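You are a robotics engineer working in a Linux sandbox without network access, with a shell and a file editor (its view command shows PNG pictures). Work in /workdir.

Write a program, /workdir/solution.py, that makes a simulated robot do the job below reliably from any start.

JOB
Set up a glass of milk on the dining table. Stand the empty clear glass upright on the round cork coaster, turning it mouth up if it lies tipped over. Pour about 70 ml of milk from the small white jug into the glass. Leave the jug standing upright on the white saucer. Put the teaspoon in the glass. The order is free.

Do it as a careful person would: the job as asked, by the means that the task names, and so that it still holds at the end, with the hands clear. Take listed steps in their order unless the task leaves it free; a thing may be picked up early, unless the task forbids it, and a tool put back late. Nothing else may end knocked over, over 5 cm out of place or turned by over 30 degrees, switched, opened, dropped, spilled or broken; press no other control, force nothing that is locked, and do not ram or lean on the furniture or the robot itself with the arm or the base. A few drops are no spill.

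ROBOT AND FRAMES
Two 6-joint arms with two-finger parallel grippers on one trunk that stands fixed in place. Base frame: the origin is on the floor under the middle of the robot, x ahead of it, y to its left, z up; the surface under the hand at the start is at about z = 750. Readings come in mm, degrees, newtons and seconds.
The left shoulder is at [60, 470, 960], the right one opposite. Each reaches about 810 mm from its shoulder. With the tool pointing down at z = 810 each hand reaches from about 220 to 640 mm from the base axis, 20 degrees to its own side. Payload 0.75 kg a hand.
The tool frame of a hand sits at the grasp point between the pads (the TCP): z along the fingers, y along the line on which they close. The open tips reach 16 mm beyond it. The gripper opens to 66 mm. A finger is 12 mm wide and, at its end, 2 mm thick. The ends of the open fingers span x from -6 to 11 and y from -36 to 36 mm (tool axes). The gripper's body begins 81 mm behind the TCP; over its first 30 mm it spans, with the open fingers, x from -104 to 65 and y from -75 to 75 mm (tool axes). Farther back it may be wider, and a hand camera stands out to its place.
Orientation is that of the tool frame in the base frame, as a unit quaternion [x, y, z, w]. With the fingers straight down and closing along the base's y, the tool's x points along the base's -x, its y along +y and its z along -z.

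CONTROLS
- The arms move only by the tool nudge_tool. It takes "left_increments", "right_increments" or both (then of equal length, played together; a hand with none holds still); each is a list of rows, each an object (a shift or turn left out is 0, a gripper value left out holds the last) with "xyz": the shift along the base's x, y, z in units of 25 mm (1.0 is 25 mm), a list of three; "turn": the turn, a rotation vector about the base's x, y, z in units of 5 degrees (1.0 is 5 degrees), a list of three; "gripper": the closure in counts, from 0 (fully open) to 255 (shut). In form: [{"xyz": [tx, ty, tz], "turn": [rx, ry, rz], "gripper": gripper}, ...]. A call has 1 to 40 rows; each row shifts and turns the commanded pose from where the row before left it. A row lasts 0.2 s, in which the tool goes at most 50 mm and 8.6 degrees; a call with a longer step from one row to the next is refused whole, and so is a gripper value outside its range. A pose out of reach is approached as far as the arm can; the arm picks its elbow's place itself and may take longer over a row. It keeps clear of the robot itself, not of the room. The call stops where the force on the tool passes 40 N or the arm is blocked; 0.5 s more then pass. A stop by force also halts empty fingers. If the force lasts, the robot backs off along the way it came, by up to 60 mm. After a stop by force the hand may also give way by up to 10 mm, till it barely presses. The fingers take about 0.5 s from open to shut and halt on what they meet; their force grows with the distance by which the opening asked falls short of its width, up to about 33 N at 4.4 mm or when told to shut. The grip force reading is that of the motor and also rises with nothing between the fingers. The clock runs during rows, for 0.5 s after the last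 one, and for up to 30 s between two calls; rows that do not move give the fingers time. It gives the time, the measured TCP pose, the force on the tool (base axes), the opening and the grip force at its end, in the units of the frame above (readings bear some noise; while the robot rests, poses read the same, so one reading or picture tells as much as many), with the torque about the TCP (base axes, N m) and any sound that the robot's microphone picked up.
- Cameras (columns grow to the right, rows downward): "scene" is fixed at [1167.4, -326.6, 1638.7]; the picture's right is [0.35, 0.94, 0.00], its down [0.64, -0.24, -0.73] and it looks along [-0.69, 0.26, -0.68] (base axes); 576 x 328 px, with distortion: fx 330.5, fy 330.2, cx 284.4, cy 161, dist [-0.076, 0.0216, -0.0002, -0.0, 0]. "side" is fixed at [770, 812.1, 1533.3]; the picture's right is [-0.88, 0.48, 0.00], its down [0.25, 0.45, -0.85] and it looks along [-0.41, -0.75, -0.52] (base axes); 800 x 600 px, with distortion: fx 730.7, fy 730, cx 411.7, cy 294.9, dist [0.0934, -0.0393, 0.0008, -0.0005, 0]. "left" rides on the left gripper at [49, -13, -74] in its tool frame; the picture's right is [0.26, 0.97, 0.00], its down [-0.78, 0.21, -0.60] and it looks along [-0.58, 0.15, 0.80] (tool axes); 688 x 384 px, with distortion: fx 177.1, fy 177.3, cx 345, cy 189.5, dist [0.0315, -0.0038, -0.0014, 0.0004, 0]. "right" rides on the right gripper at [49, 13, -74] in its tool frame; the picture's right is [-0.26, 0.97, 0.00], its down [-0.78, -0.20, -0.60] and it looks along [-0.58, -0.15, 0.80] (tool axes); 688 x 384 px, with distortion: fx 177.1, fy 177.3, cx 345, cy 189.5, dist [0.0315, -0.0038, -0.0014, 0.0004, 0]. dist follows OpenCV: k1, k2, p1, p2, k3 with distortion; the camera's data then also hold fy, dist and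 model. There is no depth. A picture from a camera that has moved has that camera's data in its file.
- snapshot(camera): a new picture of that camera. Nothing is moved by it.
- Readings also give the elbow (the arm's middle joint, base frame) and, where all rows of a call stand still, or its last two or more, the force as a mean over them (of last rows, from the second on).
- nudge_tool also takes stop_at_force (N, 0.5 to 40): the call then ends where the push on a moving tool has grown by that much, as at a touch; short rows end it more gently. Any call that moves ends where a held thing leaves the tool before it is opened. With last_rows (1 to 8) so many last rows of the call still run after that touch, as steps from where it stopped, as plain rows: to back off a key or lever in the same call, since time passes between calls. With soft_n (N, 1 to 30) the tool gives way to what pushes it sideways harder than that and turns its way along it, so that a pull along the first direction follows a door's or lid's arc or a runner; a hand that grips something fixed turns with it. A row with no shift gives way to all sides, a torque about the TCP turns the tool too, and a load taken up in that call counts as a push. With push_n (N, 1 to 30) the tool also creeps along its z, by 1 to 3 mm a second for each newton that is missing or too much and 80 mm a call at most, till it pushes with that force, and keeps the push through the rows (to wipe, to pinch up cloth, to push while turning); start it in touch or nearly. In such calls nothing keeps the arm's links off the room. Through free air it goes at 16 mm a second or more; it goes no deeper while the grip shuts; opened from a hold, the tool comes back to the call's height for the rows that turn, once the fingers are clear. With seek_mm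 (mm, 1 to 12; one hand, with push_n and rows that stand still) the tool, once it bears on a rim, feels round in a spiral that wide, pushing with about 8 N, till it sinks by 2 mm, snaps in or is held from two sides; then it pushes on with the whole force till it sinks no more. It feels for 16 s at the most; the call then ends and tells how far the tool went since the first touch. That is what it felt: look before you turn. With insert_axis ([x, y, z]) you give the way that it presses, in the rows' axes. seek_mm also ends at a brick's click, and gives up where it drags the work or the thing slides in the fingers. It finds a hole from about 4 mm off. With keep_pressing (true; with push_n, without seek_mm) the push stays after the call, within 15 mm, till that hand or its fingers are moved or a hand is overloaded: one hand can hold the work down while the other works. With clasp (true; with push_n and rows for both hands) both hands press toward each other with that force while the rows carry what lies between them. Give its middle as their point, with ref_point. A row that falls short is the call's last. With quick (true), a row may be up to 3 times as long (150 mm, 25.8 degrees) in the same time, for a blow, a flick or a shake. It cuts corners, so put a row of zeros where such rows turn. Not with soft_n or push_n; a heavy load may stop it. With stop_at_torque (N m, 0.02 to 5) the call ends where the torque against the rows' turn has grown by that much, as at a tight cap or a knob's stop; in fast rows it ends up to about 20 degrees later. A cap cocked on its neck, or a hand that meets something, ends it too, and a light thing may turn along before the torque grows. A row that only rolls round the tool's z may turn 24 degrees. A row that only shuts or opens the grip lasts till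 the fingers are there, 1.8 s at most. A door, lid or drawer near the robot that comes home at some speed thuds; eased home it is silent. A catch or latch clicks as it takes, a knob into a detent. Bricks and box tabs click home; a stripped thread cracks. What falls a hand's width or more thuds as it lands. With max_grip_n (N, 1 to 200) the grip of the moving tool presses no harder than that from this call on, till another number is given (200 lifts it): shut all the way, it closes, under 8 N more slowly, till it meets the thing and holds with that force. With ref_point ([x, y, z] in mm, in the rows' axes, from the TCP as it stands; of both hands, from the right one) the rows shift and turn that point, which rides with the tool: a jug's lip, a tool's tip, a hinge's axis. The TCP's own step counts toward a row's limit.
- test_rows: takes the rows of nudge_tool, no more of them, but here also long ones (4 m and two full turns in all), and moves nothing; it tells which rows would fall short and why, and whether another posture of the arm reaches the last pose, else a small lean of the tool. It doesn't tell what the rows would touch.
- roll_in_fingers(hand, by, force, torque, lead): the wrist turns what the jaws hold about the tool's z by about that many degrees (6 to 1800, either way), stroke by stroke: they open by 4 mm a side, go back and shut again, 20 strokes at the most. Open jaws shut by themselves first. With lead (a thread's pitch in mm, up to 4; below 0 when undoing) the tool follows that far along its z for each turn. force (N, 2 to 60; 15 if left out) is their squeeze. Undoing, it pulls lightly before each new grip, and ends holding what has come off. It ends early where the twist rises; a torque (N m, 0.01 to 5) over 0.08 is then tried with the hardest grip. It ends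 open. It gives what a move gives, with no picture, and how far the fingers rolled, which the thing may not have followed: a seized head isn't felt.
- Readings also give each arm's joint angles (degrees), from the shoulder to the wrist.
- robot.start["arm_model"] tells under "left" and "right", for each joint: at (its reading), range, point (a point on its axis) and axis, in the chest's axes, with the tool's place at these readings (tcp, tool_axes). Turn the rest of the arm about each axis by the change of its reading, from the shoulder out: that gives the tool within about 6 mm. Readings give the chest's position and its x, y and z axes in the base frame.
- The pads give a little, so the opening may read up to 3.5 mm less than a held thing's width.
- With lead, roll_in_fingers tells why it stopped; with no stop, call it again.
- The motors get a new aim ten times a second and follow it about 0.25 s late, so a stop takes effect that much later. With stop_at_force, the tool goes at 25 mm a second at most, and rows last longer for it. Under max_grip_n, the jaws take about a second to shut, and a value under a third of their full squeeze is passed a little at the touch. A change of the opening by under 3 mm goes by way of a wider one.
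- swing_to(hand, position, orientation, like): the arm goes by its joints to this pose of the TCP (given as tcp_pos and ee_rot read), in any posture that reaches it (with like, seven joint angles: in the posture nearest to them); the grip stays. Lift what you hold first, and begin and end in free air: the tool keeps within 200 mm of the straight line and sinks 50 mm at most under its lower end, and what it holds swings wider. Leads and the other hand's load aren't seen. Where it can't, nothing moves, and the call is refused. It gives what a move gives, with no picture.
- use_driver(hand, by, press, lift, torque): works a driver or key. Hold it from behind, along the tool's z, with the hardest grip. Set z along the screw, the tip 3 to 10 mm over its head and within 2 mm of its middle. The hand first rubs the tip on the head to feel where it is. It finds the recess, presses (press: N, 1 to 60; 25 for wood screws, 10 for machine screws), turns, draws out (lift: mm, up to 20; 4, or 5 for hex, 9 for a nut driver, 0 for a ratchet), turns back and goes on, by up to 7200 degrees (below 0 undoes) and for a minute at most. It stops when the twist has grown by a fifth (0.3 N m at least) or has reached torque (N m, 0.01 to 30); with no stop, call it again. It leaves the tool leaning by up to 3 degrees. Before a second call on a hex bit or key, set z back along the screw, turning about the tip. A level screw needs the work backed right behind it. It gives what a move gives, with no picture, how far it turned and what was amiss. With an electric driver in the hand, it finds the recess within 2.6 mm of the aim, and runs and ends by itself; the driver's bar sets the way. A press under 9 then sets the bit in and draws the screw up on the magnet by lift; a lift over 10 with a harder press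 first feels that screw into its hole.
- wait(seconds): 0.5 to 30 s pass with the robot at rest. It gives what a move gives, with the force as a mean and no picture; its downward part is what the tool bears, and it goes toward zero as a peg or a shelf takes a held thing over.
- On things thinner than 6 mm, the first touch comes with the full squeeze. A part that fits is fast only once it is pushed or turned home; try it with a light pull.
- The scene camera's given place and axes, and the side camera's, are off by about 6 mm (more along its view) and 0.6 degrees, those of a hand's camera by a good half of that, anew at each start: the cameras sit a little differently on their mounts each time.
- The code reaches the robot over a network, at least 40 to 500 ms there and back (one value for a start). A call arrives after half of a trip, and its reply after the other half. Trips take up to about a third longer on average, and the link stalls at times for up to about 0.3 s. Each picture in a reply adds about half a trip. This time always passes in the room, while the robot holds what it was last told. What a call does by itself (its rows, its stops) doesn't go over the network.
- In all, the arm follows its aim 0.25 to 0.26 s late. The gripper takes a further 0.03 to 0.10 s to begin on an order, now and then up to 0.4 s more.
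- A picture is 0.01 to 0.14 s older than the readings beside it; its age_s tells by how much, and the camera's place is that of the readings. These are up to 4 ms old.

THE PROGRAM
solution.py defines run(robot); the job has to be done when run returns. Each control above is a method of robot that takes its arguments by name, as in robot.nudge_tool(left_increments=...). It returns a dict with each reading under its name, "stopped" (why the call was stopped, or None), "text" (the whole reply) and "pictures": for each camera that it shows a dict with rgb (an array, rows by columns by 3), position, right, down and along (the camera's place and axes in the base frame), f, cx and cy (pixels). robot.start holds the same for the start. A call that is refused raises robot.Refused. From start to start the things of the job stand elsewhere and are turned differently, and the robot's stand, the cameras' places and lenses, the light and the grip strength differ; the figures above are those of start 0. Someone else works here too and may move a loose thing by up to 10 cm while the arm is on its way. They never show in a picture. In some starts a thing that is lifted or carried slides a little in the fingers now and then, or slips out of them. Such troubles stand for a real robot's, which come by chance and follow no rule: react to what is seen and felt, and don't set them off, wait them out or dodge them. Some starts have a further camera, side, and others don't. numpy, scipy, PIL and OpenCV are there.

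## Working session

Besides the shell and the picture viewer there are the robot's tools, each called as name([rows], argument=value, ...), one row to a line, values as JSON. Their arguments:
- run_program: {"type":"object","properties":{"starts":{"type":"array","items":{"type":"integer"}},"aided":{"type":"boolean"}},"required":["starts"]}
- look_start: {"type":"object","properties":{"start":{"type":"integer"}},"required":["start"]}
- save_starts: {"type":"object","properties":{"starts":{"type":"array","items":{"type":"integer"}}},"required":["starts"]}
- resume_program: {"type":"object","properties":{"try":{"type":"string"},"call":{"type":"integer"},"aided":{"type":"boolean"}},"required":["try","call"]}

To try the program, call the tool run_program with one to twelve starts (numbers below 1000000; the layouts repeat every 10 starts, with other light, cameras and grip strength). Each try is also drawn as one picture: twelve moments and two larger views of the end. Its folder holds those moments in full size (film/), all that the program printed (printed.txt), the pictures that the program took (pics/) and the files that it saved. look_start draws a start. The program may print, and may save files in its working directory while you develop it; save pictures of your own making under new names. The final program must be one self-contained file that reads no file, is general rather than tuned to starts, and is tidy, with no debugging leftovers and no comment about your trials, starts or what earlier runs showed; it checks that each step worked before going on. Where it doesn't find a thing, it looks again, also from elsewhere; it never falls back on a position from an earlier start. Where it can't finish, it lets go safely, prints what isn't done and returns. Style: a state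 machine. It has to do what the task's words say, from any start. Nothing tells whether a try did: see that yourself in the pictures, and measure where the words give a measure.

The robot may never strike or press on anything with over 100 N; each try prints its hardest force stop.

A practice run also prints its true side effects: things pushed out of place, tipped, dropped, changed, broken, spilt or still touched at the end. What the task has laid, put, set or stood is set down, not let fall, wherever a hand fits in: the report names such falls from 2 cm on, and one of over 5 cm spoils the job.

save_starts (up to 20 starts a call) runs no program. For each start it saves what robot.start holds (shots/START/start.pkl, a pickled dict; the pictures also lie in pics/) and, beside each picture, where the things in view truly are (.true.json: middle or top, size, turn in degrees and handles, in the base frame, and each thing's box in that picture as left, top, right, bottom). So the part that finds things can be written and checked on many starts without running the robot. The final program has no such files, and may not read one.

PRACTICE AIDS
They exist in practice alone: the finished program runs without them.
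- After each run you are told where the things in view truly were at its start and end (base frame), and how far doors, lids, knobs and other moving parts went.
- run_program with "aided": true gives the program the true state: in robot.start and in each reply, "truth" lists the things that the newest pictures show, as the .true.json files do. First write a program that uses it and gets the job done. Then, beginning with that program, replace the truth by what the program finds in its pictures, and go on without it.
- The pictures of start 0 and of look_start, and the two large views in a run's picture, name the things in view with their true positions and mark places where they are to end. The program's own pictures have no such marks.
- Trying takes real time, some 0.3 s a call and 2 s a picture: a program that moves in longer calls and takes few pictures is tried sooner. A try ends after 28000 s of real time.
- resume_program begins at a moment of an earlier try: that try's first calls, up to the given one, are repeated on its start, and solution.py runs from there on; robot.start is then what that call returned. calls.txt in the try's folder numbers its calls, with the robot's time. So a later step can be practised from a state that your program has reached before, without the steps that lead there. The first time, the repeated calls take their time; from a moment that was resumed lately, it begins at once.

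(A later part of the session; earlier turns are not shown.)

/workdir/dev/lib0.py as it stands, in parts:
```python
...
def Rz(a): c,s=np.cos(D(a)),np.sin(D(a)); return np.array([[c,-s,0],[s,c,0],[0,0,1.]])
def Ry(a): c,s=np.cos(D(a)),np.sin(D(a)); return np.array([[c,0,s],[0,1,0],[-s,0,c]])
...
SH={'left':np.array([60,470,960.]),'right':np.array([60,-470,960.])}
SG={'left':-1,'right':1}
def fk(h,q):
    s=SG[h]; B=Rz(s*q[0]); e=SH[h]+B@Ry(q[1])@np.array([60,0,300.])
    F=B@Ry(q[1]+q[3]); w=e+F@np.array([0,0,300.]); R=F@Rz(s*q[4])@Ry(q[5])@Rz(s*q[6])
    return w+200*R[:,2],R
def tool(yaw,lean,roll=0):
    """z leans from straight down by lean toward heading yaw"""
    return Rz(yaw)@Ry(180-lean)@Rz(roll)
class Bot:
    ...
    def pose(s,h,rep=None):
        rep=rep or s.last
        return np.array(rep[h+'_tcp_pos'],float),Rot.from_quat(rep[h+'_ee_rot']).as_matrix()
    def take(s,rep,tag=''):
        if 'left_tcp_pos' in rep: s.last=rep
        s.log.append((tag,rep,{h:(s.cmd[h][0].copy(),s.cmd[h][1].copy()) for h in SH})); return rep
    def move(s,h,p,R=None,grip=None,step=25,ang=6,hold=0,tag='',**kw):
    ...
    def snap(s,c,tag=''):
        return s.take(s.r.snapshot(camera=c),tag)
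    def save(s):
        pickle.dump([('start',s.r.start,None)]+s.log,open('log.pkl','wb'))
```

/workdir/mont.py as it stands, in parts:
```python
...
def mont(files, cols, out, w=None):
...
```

```bash
cd /workdir; cat > dev/vis0.py <<'E'
import numpy as np, cv2
from scipy.spatial.transform import Rotation as Rot
def camR(p):
    R=np.array([p['right'],p['down'],p['along']],float).T
    u,_,v=np.linalg.svd(R); return u@v
def proj(p,X,R=None,t=None):
    R=camR(p) if R is None else R; t=np.array(p['position'],float) if t is None else t
    c=(np.asarray(X,float)-t)@R
    x=c[...,0]/c[...,2]; y=c[...,1]/c[...,2]; k1,k2,p1,p2,k3=p['dist']; r2=x*x+y*y
    g=1+r2*(k1+r2*(k2+r2*k3))
    return np.stack([p['f']*(x*g+2*p1*x*y+p2*(r2+2*x*x))+p['cx'],p['fy']*(y*g+p1*(r2+2*y*y)+2*p2*x*y)+p['cy']],-1)
def rays(p,uv,R=None):
    R=camR(p) if R is None else R
    K=np.array([[p['f'],0,p['cx']],[0,p['fy'],p['cy']],[0,0,1]])
    n=cv2.undistortPointsIter(np.asarray(uv,float).reshape(-1,1,2),K,np.array(p['dist'],float),None,None,(3,30,1e-9)).reshape(-1,2)
    return np.c_[n,np.ones(len(n))]@R.T
def circle(c,r,n=90,ax=(0,0,1)):
    ax=np.array(ax,float); ax/=np.linalg.norm(ax); a=np.cross(ax,[1,0,0] if abs(ax[0])<.9 else [0,1,0]); a/=np.linalg.norm(a); b=np.cross(ax,a)
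    t=np.linspace(0,2*np.pi,n,endpoint=False)[:,None]
    return np.array(c,float)+r*(np.cos(t)*a+np.sin(t)*b)
def up(rgb,k=3,gamma=1):
    im=(255*(rgb/255.)**gamma).astype(np.uint8)
    return cv2.resize(im[...,::-1],None,fx=k,fy=k,interpolation=cv2.INTER_CUBIC)
def dots(im,uv,k=3,col=(0,255,0),r=1):
    for u,v in np.asarray(uv).reshape(-1,2):
        if abs(u)<5000 and abs(v)<5000: cv2.circle(im,(int(round(((u+.5)*k-.5)*16)),int(round(((v+.5)*k-.5)*16))),int(r*16),col,-1,cv2.LINE_AA,4)
E
python3 - <<'E'
import sys; sys.path.insert(0,'/workdir/dev')
from lib0 import *; from vis0 import *
sys.path.insert(0,'/workdir'); from mont import mont
L=pickle.load(open('/workdir/runs/002_start1/log.pkl','rb'))
ims=[]
for tag,rep,cmd in L:
    for c,p in rep.get('pictures',{}).items():
        if c!='right': continue
        print(c,[(t['name'],t.get('box')) for t in rep['truth']], [k for k in p])
        im=up(p['rgb'],2,.7)
        for X in [circle([542,-344,770],74.5),circle([339,80,756],50),circle([479-46,-86,790],39,ax=(1,0,-.05))]:
            ok=((X-p['position'])@camR(p))[:,2]>20
            dots(im,proj(p,X[ok]),2)
        for t in rep['truth']:
            if 'box' in t: b=np.array(t['box'])*2; cv2.rectangle(im,tuple(b[:2]),tuple(b[2:]),(255,0,255))
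        ims.append(im)
mont([ims[i] for i in (0,1,2,5,7,8)],2,'/workdir/viz/a.png',1000)
E
```

```text
right [('tumbler', None), ('coaster', None), ('milk jug', None), ('saucer', None), ('teaspoon', None), ('lid', None)] ['position', 'right', 'down', 'along', 'f', 'cx', 'cy', 'fy', 'dist', 'model', 'age_s', 'rgb']
right [('tumbler', None), ('coaster', None), ('milk jug', None), ('saucer', None), ('teaspoon', None), ('lid', None), ('saucer', None), ('tea tin', None), ('coaster', None)] ['position', 'right', 'down', 'along', 'f', 'cx', 'cy', 'fy', 'dist', 'model', 'age_s', 'rgb']
right [('tumbler', None), ('coaster', None), ('milk jug', None), ('saucer', None), ('teaspoon', None), ('lid', None), ('saucer', None), ('tea tin', None), ('coaster', None)] ['position', 'right', 'down', 'along', 'f', 'cx', 'cy', 'fy', 'dist', 'model', 'age_s', 'rgb']
right [('tumbler', None), ('coaster', None), ('milk jug', None), ('saucer', None), ('teaspoon', None), ('saucer', None), ('lid', None), ('tea tin', None), ('coaster', None)] ['position', 'right', 'down', 'along', 'f', 'cx', 'cy', 'fy', 'dist', 'model', 'age_s', 'rgb']
right [('tumbler', None), ('coaster', None), ('milk jug', None), ('saucer', None), ('teaspoon', None), ('saucer', None), ('lid', None), ('tea tin', None), ('coaster', None)] ['position', 'right', 'down', 'along', 'f', 'cx', 'cy', 'fy', 'dist', 'model', 'age_s', 'rgb']
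right [('tumbler', None), ('coaster', None), ('milk jug', None), ('saucer', None), ('teaspoon', None), ('saucer', None), ('lid', None), ('tea tin', None), ('coaster', None)] ['position', 'right', 'down', 'along', 'f', 'cx', 'cy', 'fy', 'dist', 'model', 'age_s', 'rgb']
right [('tumbler', None), ('coaster', None), ('milk jug', None), ('saucer', None), ('teaspoon', None), ('saucer', None), ('lid', None), ('tea tin', None), ('coaster', None)] ['position', 'right', 'down', 'along', 'f', 'cx', 'cy', 'fy', 'dist', 'model', 'age_s', 'rgb']
right [('tumbler', None), ('coaster', None), ('milk jug', None), ('saucer', None), ('teaspoon', None), ('lid', None), ('tea tin', None), ('coaster', None), ('saucer', None)] ['position', 'right', 'down', 'along', 'f', 'cx', 'cy', 'fy', 'dist', 'model', 'age_s', 'rgb']
right [('tumbler', None), ('coaster', None), ('milk jug', None), ('saucer', None), ('teaspoon', None), ('coaster', None), ('lid', None), ('tea tin', None), ('saucer', None)] ['position', 'right', 'down', 'along', 'f', 'cx', 'cy', 'fy', 'dist', 'model', 'age_s', 'rgb']
```

View /workdir/viz/a.png

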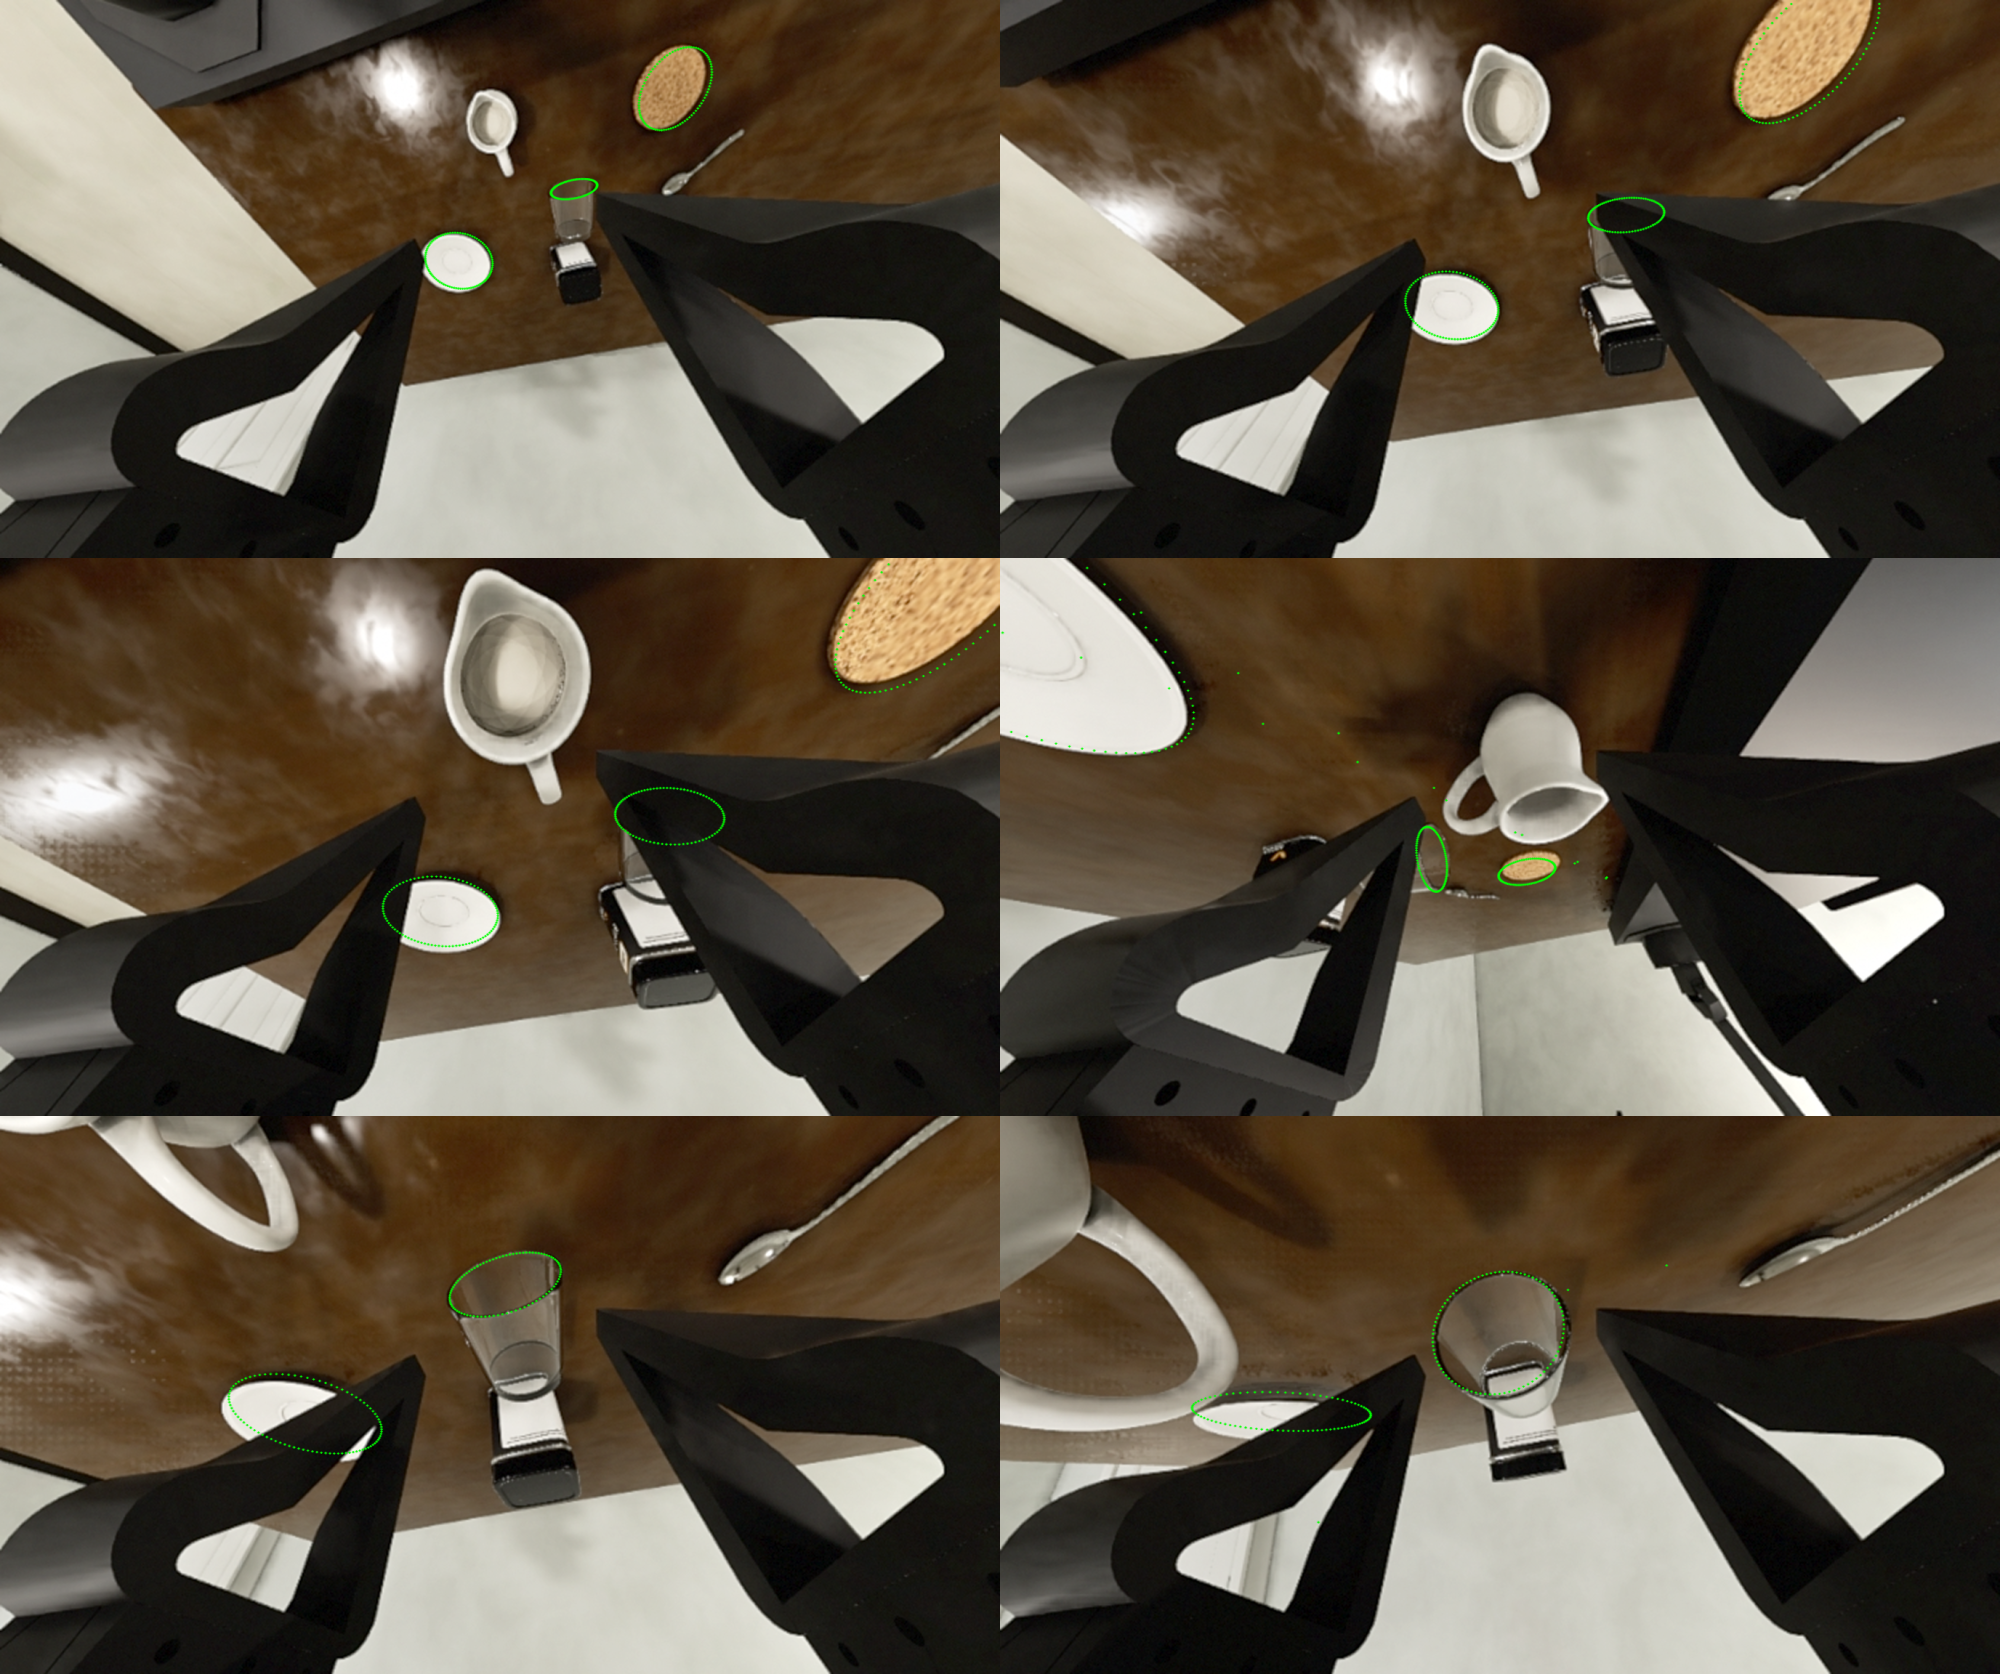

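```bash
cd /workdir; cat >> dev/vis0.py <<'E'
def ortho(p,o,ex,ey,xr,yr,s=5,R=None,t=None,grid=10,gamma=.8):
    xs=np.arange(xr[0],xr[1],1/s); ys=np.arange(yr[1],yr[0],-1/s)
    X=np.array(o,float)+xs[None,:,None]*np.array(ex,float)+ys[:,None,None]*np.array(ey,float)
    uv=proj(p,X,R,t).astype(np.float32)
    im=cv2.remap((255*(p['rgb'][...,::-1]/255.)**gamma).astype(np.uint8),uv[...,0],uv[...,1],cv2.INTER_CUBIC)
    if grid:
        o2=im.copy()
        for x in np.arange(np.ceil(xr[0]/grid)*grid,xr[1],grid):
            u=int((x-xr[0])*s); cv2.line(o2,(u,0),(u,len(ys)),(0,255,0) if x else (0,0,255)); cv2.putText(im,'%d'%x,(u,12),0,.35,(0,255,255))
        for y in np.arange(np.ceil(yr[0]/grid)*grid,yr[1],grid):
            v=int((yr[1]-y)*s); cv2.line(o2,(0,v),(len(xs),v),(0,255,0) if y else (0,0,255)); cv2.putText(im,'%d'%y,(0,v),0,.35,(0,255,255))
        im=cv2.addWeighted(im,.7,o2,.3,0)
    return im
def pics(run,cam=None):
    import pickle
    L=pickle.load(open(run+'/log.pkl','rb')); out=[]; last=None
    for tag,rep,cmd in L:
        if 'left_tcp_pos' in rep: last=rep
        for c,p in rep.get('pictures',{}).items():
            if cam is None or c in cam: out.append(dict(p,cam=c,tag=tag,read=last,truth=rep.get('truth')))
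    return out
E
python3 - <<'E'
import sys; sys.path.insert(0,'/workdir/dev')
from lib0 import *; from vis0 import *
sys.path.insert(0,'/workdir'); from mont import mont
P=pics('/workdir/runs/002_start1',['right'])
h=Rz(7)[:,0]; n=Rz(7)[:,1]
a=ortho(P[6],[319,-188,750],h,[0,0,1],(-80,80),(-15,115))
b=ortho(P[2],[319,-188,846],h,n,(-80,80),(-65,65))
c=ortho(P[7],[479,-86,788],[1,0,0],[0,1,0],(-80,80),(-65,65))
d=ortho(P[8],[433,-86,790],[0,-1,0],[0,0,1],(-80,80),(-65,65))
mont([a,b,c,d],2,'/workdir/viz/a.png')
E
```

```text
(no output)
```

View /workdir/viz/a.png

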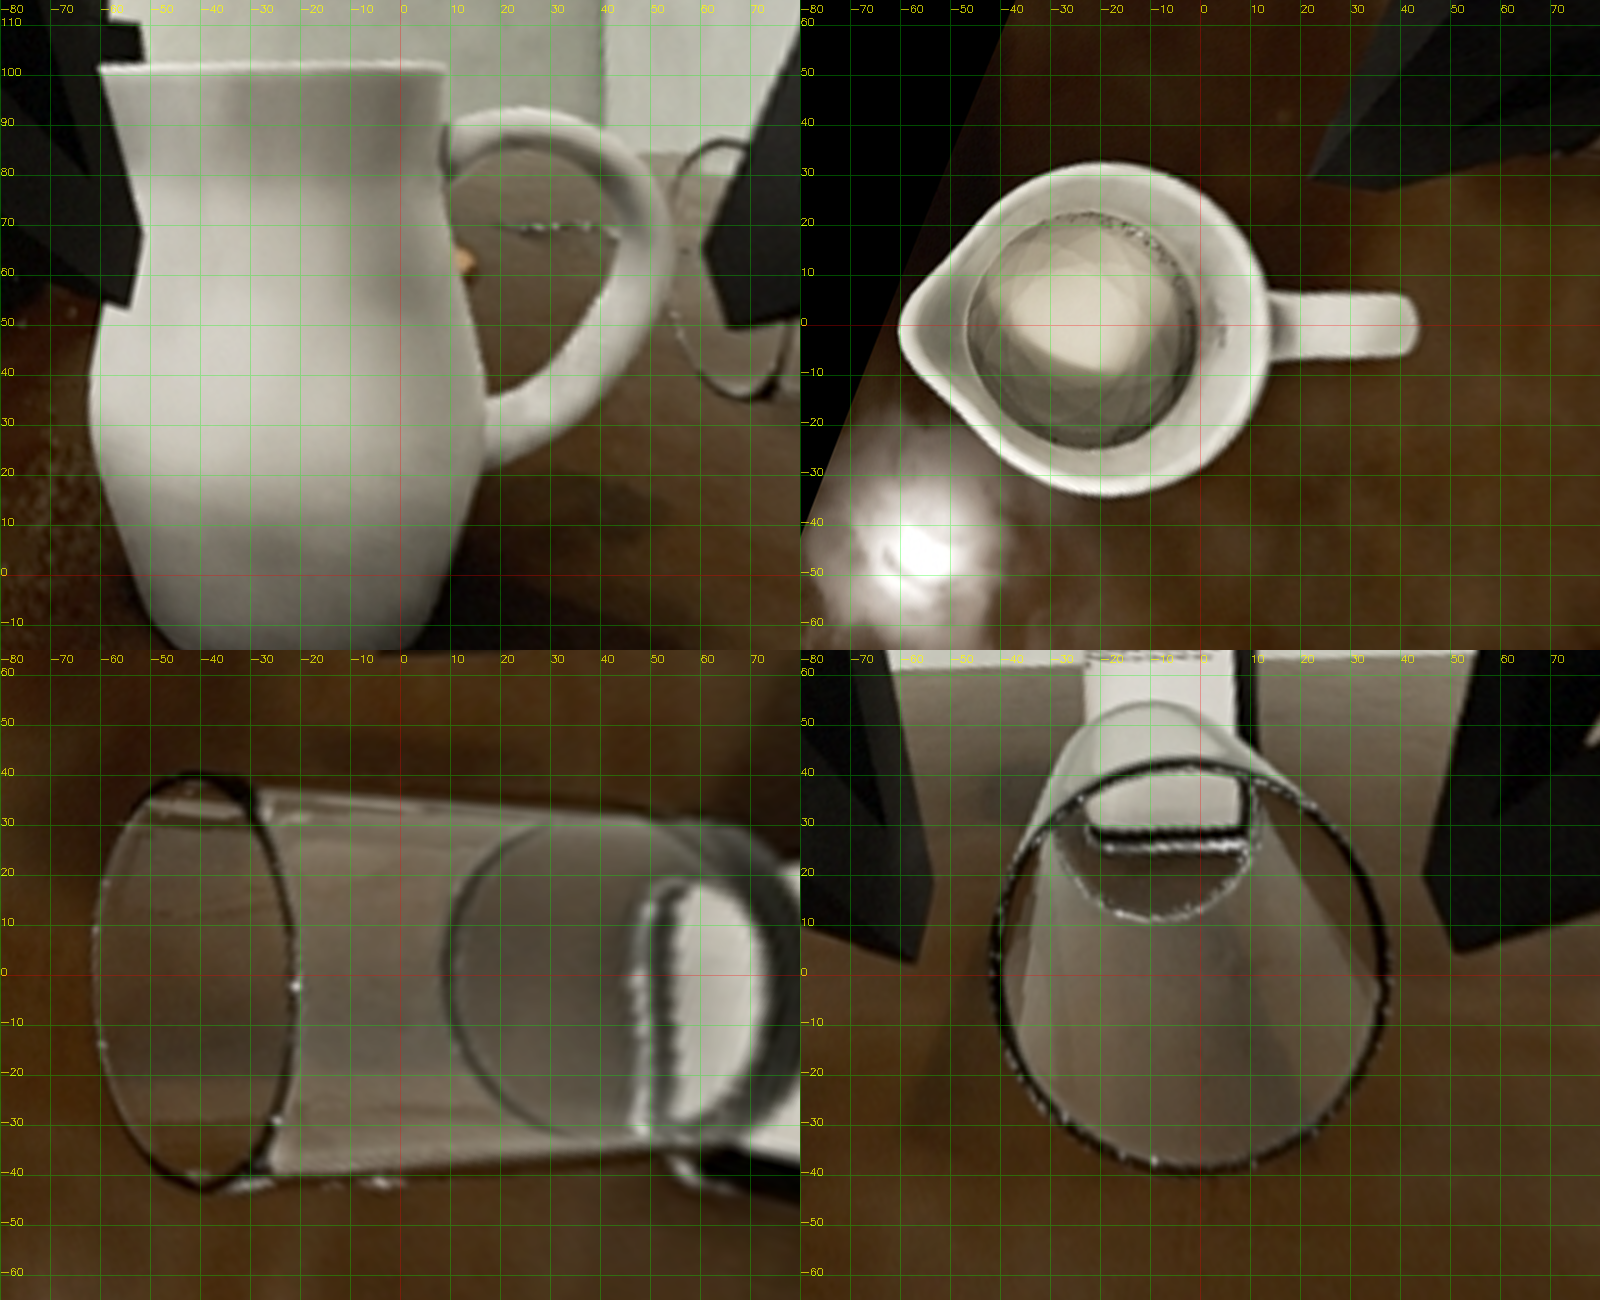

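```bash
cd /workdir; cat >> dev/lib0.py <<'E'
L1=np.hypot(60,300); L2=300.
def ik(h,p,R):
    s=SG[h]; w=p-200*R[:,2]-SH[h]; psi=np.degrees(np.arctan2(w[1],w[0])); r=np.hypot(w[0],w[1]); d=np.linalg.norm(w)
    if d>L1+L2-1: return None
    g=np.arctan2(r,w[2]); a=np.degrees(g-np.arccos((L1*L1+d*d-L2*L2)/(2*L1*d))); b=np.degrees(g+np.arccos((L2*L2+d*d-L1*L1)/(2*L2*d)))
    M=(Rz(psi)@Ry(b)).T@R
    q4,q5,q6=np.degrees([np.arctan2(M[1,2],M[0,2]),np.arccos(M[2,2]),np.arctan2(M[2,1],-M[2,0])])
    return np.array([s*psi,a-11.31,0,b-a+11.31,s*q4,q5,s*q6])
def rv(R): return Rot.from_matrix(R).as_rotvec(degrees=True)
def rm(v): return Rot.from_rotvec(v,degrees=True).as_matrix()
class Bot2(Bot):
    def __init__(s,robot):
        super().__init__(robot); s.tgt={h:s.cmd[h] for h in SH}; s.off={h:(np.zeros(3),np.eye(3)) for h in SH}
    def go(s,h,p,R=None,fix=0,**kw):
        p=np.array(p,float); R=s.tgt[h][1] if R is None else R; s.tgt[h]=(p,R)
        rep=s.move(h,p+s.off[h][0],s.off[h][1]@R,**kw)
        for i in range(fix):
            pm,Rm=s.pose(h); e=p-pm; er=rv(R@Rm.T)
            if np.linalg.norm(e)<1.2 and np.linalg.norm(er)<1: break
            s.off[h]=(s.off[h][0]+.9*e,rm(.7*er)@s.off[h][1])
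            rep=s.move(h,p+s.off[h][0],s.off[h][1]@R,tag='  fix')
        if fix: print('   ->resid',(s.pose(h)[0]-p).round(1))
        return rep
    def grip(s,h,g,**kw):
        return s.move(h,*s.cmd[h],grip=g,hold=3,tag='grip',**kw)
    def truth(s,name):
        for tag,rep,c in s.log[::-1]+[('',s.r.start,0)]:
            for t in rep.get('truth',[]):
                if t['name']==name and 'centre' in t: return t
    def show(s,name):
        t=s.truth(name); print('   TRUTH',t)
E
cat > dev/e2.py <<'E'
def run(robot):
    b=Bot2(robot)
    t=b.truth('milk jug'); yaw=t['yaw']; h=Rz(yaw)[:,0]; ax=np.array(t['centre'])-19.5*h; ax[2]=750
    R=tool(yaw+180,20); g=ax+67*h+[0,0,52]
    print(ik('right',g,R))
    # watch with the left
    b.go('left',[330,130,900],tool(-90,45),step=40,ang=8)
    b.go('right',[400,-180,1000],tool(-70,0),ang=8)
    b.go('right',g-90*R[:,2],R,fix=3,ang=8); b.snap('right')
    b.go('right',g-50*R[:,2],R,fix=3); b.snap('right')
    b.go('right',g,R,fix=3,step=8); b.snap('right'); b.snap('left')
    b.grip('right',255); b.snap('right'); b.show('milk jug')
    b.go('right',g+[0,0,40],R,step=5); b.snap('right'); b.snap('left'); b.show('milk jug')
    print(robot.wait(seconds=10)['text'][-700:]); b.snap('right'); b.show('milk jug')
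    n=Rz(yaw)[:,1]
    b.go('right',g+[0,0,70],rm(-30*n)@R,step=5,ang=2); b.snap('right'); b.snap('left'); b.show('milk jug')
    b.go('right',g+[0,0,40],R,step=5,ang=2); b.snap('right'); b.show('milk jug')
    for z in (20,12,8,4,0,-4): b.go('right',g+[0,0,z],R,step=3); b.show('milk jug')
    b.grip('right',0); b.go('right',g-100*R[:,2],R,step=10); b.snap('right'); b.show('milk jug')
    b.save()
E
cat dev/lib0.py dev/e2.py > solution.py
```

```text
(no output)
```

run_program(starts=[1], aided=true)

```text
start 1: the program ran to its end; ended at 63 s after 39 calls; force stops 0; side effects: milk jug tipped; spilled 117 ml or g; something was spilt; picture: runs/003_start1/film.png
truly, at the start (base frame, mm): tumbler middle [479.0, -86.0, 788.0], turned 82.0 degrees; coaster top [339.0, 80.0, 756.0], turned 164.0 degrees; milk jug middle [319.0, -188.0, 800.0], turned 7.0 degrees; saucer top [542.0, -344.0, 756.0], turned -27.0 degrees; teaspoon middle [466.0, 147.0, 757.0], turned -60.0 degrees; lid middle [600.0, -100.0, 857.0], turned 0.0 degrees
truly, at the end (base frame, mm): tumbler middle [479.0, -86.0, 788.0], turned 82.0 degrees; coaster top [339.0, 80.0, 756.0], turned 164.0 degrees; milk jug middle [317.0, -211.0, 789.0], turned -20.0 degrees; saucer top [542.0, -344.0, 756.0], turned -27.0 degrees; teaspoon middle [466.0, 147.0, 757.0], turned -60.0 degrees; coaster middle [339.0, 80.0, 753.0], turned 164.0 degrees; lid middle [600.0, -100.0, 857.0], turned 0.0 degrees; tea tin middle [600.0, -100.0, 806.0], turned 0.0 degrees; saucer middle [542.0, -344.0, 760.0], turned -27.0 degrees
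8.0, 'tilt': 45, 'foot_top_z': [730.0, 897.0], 'handles': [[385.0, -188.0, 853.0]]}
 right t 52.2 cmd [ 348.  -106.9  496.1] err [ 35.9 -88.7 370.3] [-13.1   6.2 -99.2] F [9.5, 0.4, 24.3] T [-0.1, 0.3, -0.02] w 13.1 28.8 q [38.0, 29.0, 0.0, 87.3, 5.1, 76.1, 175.0] []
   TRUTH {'name': 'milk jug', 'centre': [349.0, -185.0, 813.0], 'size': [115.0, 75.0, 100.0], 'yaw': 8.0, 'tilt': 44, 'foot_top_z': [730.0, 897.0], 'handles': [[388.0, -187.0, 852.0]]}
 right t 53.4 cmd [ 348.  -106.9  492.1] err [ 28.6 -90.3 356.6] [-15.6   6.6 -98.9] F [7.6, 0.6, 10.5] T [-0.16, 0.4, 0.05] w 11.8 29.0 q [38.3, 30.9, 0.0, 88.2, 5.3, 75.5, 175.0] []
   TRUTH {'name': 'milk jug', 'centre': [335.0, -177.0, 810.0], 'size': [115.0, 75.0, 100.0], 'yaw': -3.0, 'tilt': 44, 'foot_top_z': [732.0, 887.0], 'handles': [[381.0, -188.0, 837.0]]}
 right t 54.6 cmd [ 348.  -106.9  488.1] err [ 28.3 -90.3 355.1] [-15.8   6.5 -99. ] F [6.2, 0.0, 9.0] T [-0.22, 0.34, 0.02] w 12.2 28.9 q [38.3, 31.4, 0.0, 88.4, 5.3, 74.8, 175.1] []
   TRUTH {'name': 'milk jug', 'centre': [333.0, -174.0, 808.0], 'size': [115.0, 75.0, 100.0], 'yaw': -6.0, 'tilt': 43, 'foot_top_z': [734.0, 883.0], 'handles': [[381.0, -188.0, 831.0]]}
 right t 55.8 cmd [ 348.  -106.9  484.1] err [ 28.2 -90.2 356.2] [-15.5   6.5 -99. ] F [5.6, -0.4, 11.8] T [-0.14, 0.5, 0.01] w 12.1 29.5 q [38.3, 31.6, 0.0, 88.7, 5.3, 74.2, 175.1] []
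   TRUTH {'name': 'milk jug', 'centre': [332.0, -173.0, 808.0], 'size': [115.0, 75.0, 100.0], 'yaw': -7.0, 'tilt': 44, 'foot_top_z': [735.0, 880.0], 'handles': [[381.0, -188.0, 828.0]]}
 right t 57.0 cmd [ 348.  -106.9  480.1] err [ 26.9 -90.  354.4] [-16.    6.6 -99. ] F [4.9, -0.9, 9.2] T [-0.17, 0.43, 0.06] w 11.6 29.0 q [38.4, 32.2, 0.0, 88.9, 5.5, 73.7, 175.1] []
   TRUTH {'name': 'milk jug', 'centre': [330.0, -170.0, 806.0], 'size': [115.0, 75.0, 100.0], 'yaw': -9.0, 'tilt': 45, 'foot_top_z': [736.0, 875.0], 'handles': [[380.0, -188.0, 823.0]]}
grip right t 59.8 cmd [ 348.  -106.9  480.1] err [ 27.1 -90.1 354.4] [-16.    6.4 -99. ] F [-4.0, -3.8, -1.3] T [0.22, -0.13, -0.03] w 65.8 0.0 q [38.5, 32.3, 0.0, 88.9, 5.3, 73.7, 175.1] []
 right t 62.8 cmd [ 382.  -102.7  578.1] err [ 20.  -88.5 335.5] [-18.6   6.9 -98.5] F [-6.0, -3.6, -6.4] T [0.28, -0.28, -0.07] w 65.8 0.0 q [37.0, 32.3, 0.0, 72.8, 4.9, 92.2, 175.1] []
   TRUTH {'name': 'milk jug', 'centre': [317.0, -211.0, 789.0], 'size': [115.0, 75.0, 100.0], 'yaw': -20.0, 'tilt': 96, 'foot_top_z': [736.0, 842.0], 'handles': [[362.0, -242.0, 798.0]]}
```

```bash
cd /workdir; cut -c1-260 runs/003_start1/printed.txt | head -12
```

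```text
[  38.36843367   37.61467552    0.           87.15422232   10.7419779
   72.78332883 -153.40633172]
 left t 3.3 cmd [330. 130. 900.] err [-6.   4.7 -0.8] [-0.   0.5  0. ] F [-9.4, 8.6, 3.4] T [-0.05, 0.24, -0.38] w 65.9 0.0 q [36.2, 9.8, 0.0, 123.3, 67.8, 38.4, -106.4] []
 right t 5.9 cmd [ 400. -180. 1000.] err [-5.6 -1.   6.6] [-0.4 -0.8  0.7] F [1.6, 2.2, 5.7] T [-0.17, 0.32, 0.02] w 66.1 0.0 q [41.2, 16.4, 0.0, 78.3, -0.8, 85.0, 110.5] []
 right t 8.7 cmd [ 396.7 -178.5  886.6] err [-2.4 -5.3 41. ] [ 5.4 -3.3 36.6] F [-13.9, -10.7, -2.9] T [0.17, -0.39, 0.07] w 66.1 0.0 q [39.6, 29.6, 0.0, 74.1, 2.2, 91.2, 175.1] []
  fix right t 9.7 cmd [ 398.9 -173.7  849.6] err [ -4.2 -11.1  76.5] [ 9.5 -5.3 61.6] F [-6.5, -4.3, 0.9] T [-0.2, 0.07, 0.07] w 66.1 0.1 q [39.2, 29.8, 0.0, 74.0, 2.7, 91.4, 175.2] []
  fix right t 10.7 cmd [ 400.7 -167.9  814.1] err [ -5.4 -17.7 112. ] [13.5 -7.4 86.6] F [-3.5, -1.4, 1.8] T [-0.29, 0.18, 0.04] w 66.1 0.0 q [39.0, 29.9, 0.0, 74.0, 2.8, 91.3, 175.2] []
  fix right t 11.6 cmd [ 401.9 -161.5  778.5] err [ -5.6 -24.3 147.4] [ 17.5  -9.6 111.5] F [-0.5, -0.4, 1.8] T [-0.32, 0.22, 0.08] w 66.1 0.0 q [38.9, 29.9, 0.0, 74.0, 2.9, 91.2, 175.2] []
   ->resid [-0.4 -7.3 39.3]
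 right t 13.2 cmd [ 388.3 -163.2  740.9] err [ -0.9 -27.8 148.9] [ 17.3  -9.8 111.3] F [4.3, 1.6, 5.6] T [-0.3, 0.21, 0.09] w 66.1 0.1 q [39.0, 29.9, 0.0, 81.2, 3.1, 83.8, 175.2] []
  fix right t 14.2 cmd [ 384.5 -153.4  704.2] err [  1.3 -36.2 184.2] [ 22.3 -12.  135.6] F [-4.6, -3.1, 2.7] T [-0.12, -0.02, 0.06] w 66.1 0.1 q [39.0, 30.0, 0.0, 81.3, 3.6, 83.6, 175.2] []
  fix right t 15.2 cmd [ 382.1 -144.9  668.7] err [  3.9 -44.8 219.5] [ 26.3 -13.6 160.2] F [0.8, 1.3, 4.5] T [-0.33, 0.24, 0.08] w 66.1 0.0 q [39.0, 30.0, 0.0, 81.3, 3.7, 83.6, 175.2] []
```

```bash
cd /workdir; python3 - <<'E'
s=open('dev/lib0.py').read()
s=s.replace("            if np.linalg.norm(e)<1.2 and np.linalg.norm(er)<1: break\n","            if np.linalg.norm(e)<1.2 and np.linalg.norm(er)<1: break\n            if np.linalg.norm(e)>25 or np.linalg.norm(er)>10: s.save(); raise RuntimeError('off')\n")
s+='''
    def path(s,h,poses,tag='',grip=None,**kw):
        rows=[]; p0,R0=s.cmd[h]
        for p,R in poses:
            s.tgt[h]=(p,R); p=p+s.off[h][0]; R=s.off[h][1]@R
            rows.append({'xyz':((p-p0)/25).tolist(),'turn':(rv(R@R0.T)/5).tolist()}); p0,R0=p,R
            if grip is not None: rows[-1]['gripper']=grip
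        s.cmd[h]=(p0,R0)
        for i in range(0,len(rows),40):
            rep=s.take(s.r.nudge_tool(**{h+'_increments':rows[i:i+40]},**kw),tag)
            if rep['stopped']: print('STOPPED',rep['stopped']); break
        pm,Rm=s.pose(h)
        print(tag,h,'path t',rep['time_s'],'err',(pm-p0).round(1),rv(Rm@R0.T).round(1),'q',rep[h+'_joint angles'])
        return rep
    def jgo(s,h,p,R,step=30,ang=7,**kw):
        q0=ik(h,*s.tgt[h]); q1=ik(h,np.array(p,float),R); print('q goal',q1.round())
        n=2
        while True:
            P=[fk(h,q0+(q1-q0)*t) for t in np.linspace(0,1,n+1)]
            if max(max(np.linalg.norm(a[0]-b[0])/step,np.linalg.norm(rv(a[1]@b[1].T))/ang) for a,b in zip(P,P[1:]))<1: break
            n+=1
        return s.path(h,P[1:],**kw)
'''
open('dev/lib0.py','w').write(s)
s=open('dev/e2.py').read()
s=s.replace("b.go('right',[400,-180,1000],tool(-70,0),ang=8)","b.jgo('right',g-200*R[:,2],R)").replace("[-700:]","[-330:]")
open('dev/e2.py','w').write(s)
E
cat dev/lib0.py dev/e2.py > solution.py
```

```text
(no output)
```

run_program(starts=[1], aided=true)

```text
start 1: the program ran to its end; ended at 64 s after 37 calls; force stops 1, the hardest at 40 N; side effects: milk jug tipped; spilled 101 ml or g; something was spilt; picture: runs/004_start1/film.png
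truly, at the start (base frame, mm): tumbler middle [479.0, -86.0, 788.0], turned 82.0 degrees; coaster top [339.0, 80.0, 756.0], turned 164.0 degrees; milk jug middle [319.0, -188.0, 800.0], turned 7.0 degrees; saucer top [542.0, -344.0, 756.0], turned -27.0 degrees; teaspoon middle [466.0, 147.0, 757.0], turned -60.0 degrees; lid middle [600.0, -100.0, 857.0], turned 0.0 degrees
truly, at the end (base frame, mm): tumbler middle [479.0, -86.0, 788.0], turned 82.0 degrees; coaster top [339.0, 80.0, 756.0], turned 164.0 degrees; milk jug middle [302.0, -85.0, 780.0], turned 110.0 degrees; saucer top [542.0, -344.0, 756.0], turned -27.0 degrees; teaspoon middle [466.0, 147.0, 757.0], turned -60.0 degrees; coaster middle [339.0, 80.0, 753.0], turned 164.0 degrees; lid middle [600.0, -100.0, 857.0], turned 0.0 degrees; tea tin middle [600.0, -100.0, 806.0], turned 0.0 degrees; saucer middle [542.0, -344.0, 760.0], turned -27.0 degrees
5] [ 0.7 -2.2 -0.1] F [7.3, 1.2, 32.2] T [-0.56, 0.28, 0.13] w 14.2 29.7 q [38.3, 32.8, 0.0, 86.6, 10.2, 74.4, -152.8] []
   TRUTH {'name': 'milk jug', 'centre': [343.0, -181.0, 812.0], 'size': [115.0, 75.0, 100.0], 'yaw': 13.0, 'tilt': 62, 'foot_top_z': [737.0, 888.0], 'handles': [[356.0, -177.0, 866.0]]}
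 right t 54.2 cmd [ 366.3 -178.8  805.7] err [ 7.8  1.8 31.5] [ 0.9 -2.  -0.2] F [1.7, -1.8, 30.0] T [-0.46, 0.3, 0.1] w 14.9 29.6 q [38.3, 33.3, 0.0, 86.7, 10.5, 73.9, -153.0] []
   TRUTH {'name': 'milk jug', 'centre': [342.0, -180.0, 812.0], 'size': [115.0, 75.0, 100.0], 'yaw': 15.0, 'tilt': 62, 'foot_top_z': [736.0, 889.0], 'handles': [[355.0, -174.0, 866.0]]}
 right t 55.3 cmd [ 366.3 -178.8  801.7] err [ 8.   2.9 32.9] [ 1.1 -2.  -0.2] F [-1.8, -5.8, 32.6] T [-0.45, 0.31, 0.16] w 15.7 29.2 q [38.4, 33.6, 0.0, 86.7, 10.7, 73.4, -153.2] []
   TRUTH {'name': 'milk jug', 'centre': [342.0, -178.0, 812.0], 'size': [115.0, 75.0, 100.0], 'yaw': 17.0, 'tilt': 61, 'foot_top_z': [735.0, 889.0], 'handles': [[355.0, -172.0, 865.0]]}
 right t 56.5 cmd [ 366.3 -178.8  797.7] err [ 7.8  3.5 34.8] [ 1.2 -2.1 -0.3] F [2.1, -1.5, 34.7] T [-0.5, 0.39, 0.12] w 16.4 28.9 q [38.4, 33.9, 0.0, 86.7, 10.7, 73.1, -153.2] []
   TRUTH {'name': 'milk jug', 'centre': [342.0, -177.0, 812.0], 'size': [115.0, 75.0, 100.0], 'yaw': 17.0, 'tilt': 61, 'foot_top_z': [735.0, 890.0], 'handles': [[355.0, -171.0, 865.0]]}
STOPPED stopped in row 2 (right hand): the force on the tool passed its limit at 40 N (the readings are from after the stop); the commanded pose is now the measured one
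 right t 58.0 cmd [ 366.3 -178.8  793.7] err [ 7.7  3.6 38.7] [ 1.1 -2.1 -0.3] F [-4.3, -4.0, 2.1] T [0.2, -0.29, -0.07] w 16.4 28.7 q [38.4, 33.9, 0.0, 86.7, 10.7, 73.1, -153.1] []
   TRUTH {'name': 'milk jug', 'centre': [343.0, -177.0, 812.0], 'size': [115.0, 75.0, 100.0], 'yaw': 16.0, 'tilt': 61, 'foot_top_z': [735.0, 890.0], 'handles': [[356.0, -171.0, 865.0]]}
grip right t 60.8 cmd [ 366.3 -178.8  793.7] err [ 8.1  3.  38.9] [ 0.9 -2.3 -0.2] F [-4.0, -3.4, -0.6] T [0.28, -0.3, -0.1] w 66.1 0.1 q [38.4, 33.9, 0.0, 86.6, 10.5, 73.2, -152.9] []
 right t 63.8 cmd [ 400.3 -174.6  891.7] err [ 5.5  5.1 25.5] [ 0.5 -0.9  0. ] F [-2.7, -2.3, -7.9] T [0.36, -0.25, -0.03] w 66.1 0.0 q [36.6, 33.7, 0.0, 69.7, 10.0, 91.6, -151.8] []
   TRUTH {'name': 'milk jug', 'centre': [302.0, -85.0, 780.0], 'size': [115.0, 75.0, 100.0], 'yaw': 110.0, 'tilt': 76, 'foot_top_z': [708.0, 852.0], 'handles': [[273.0, -44.0, 757.0]]}
```

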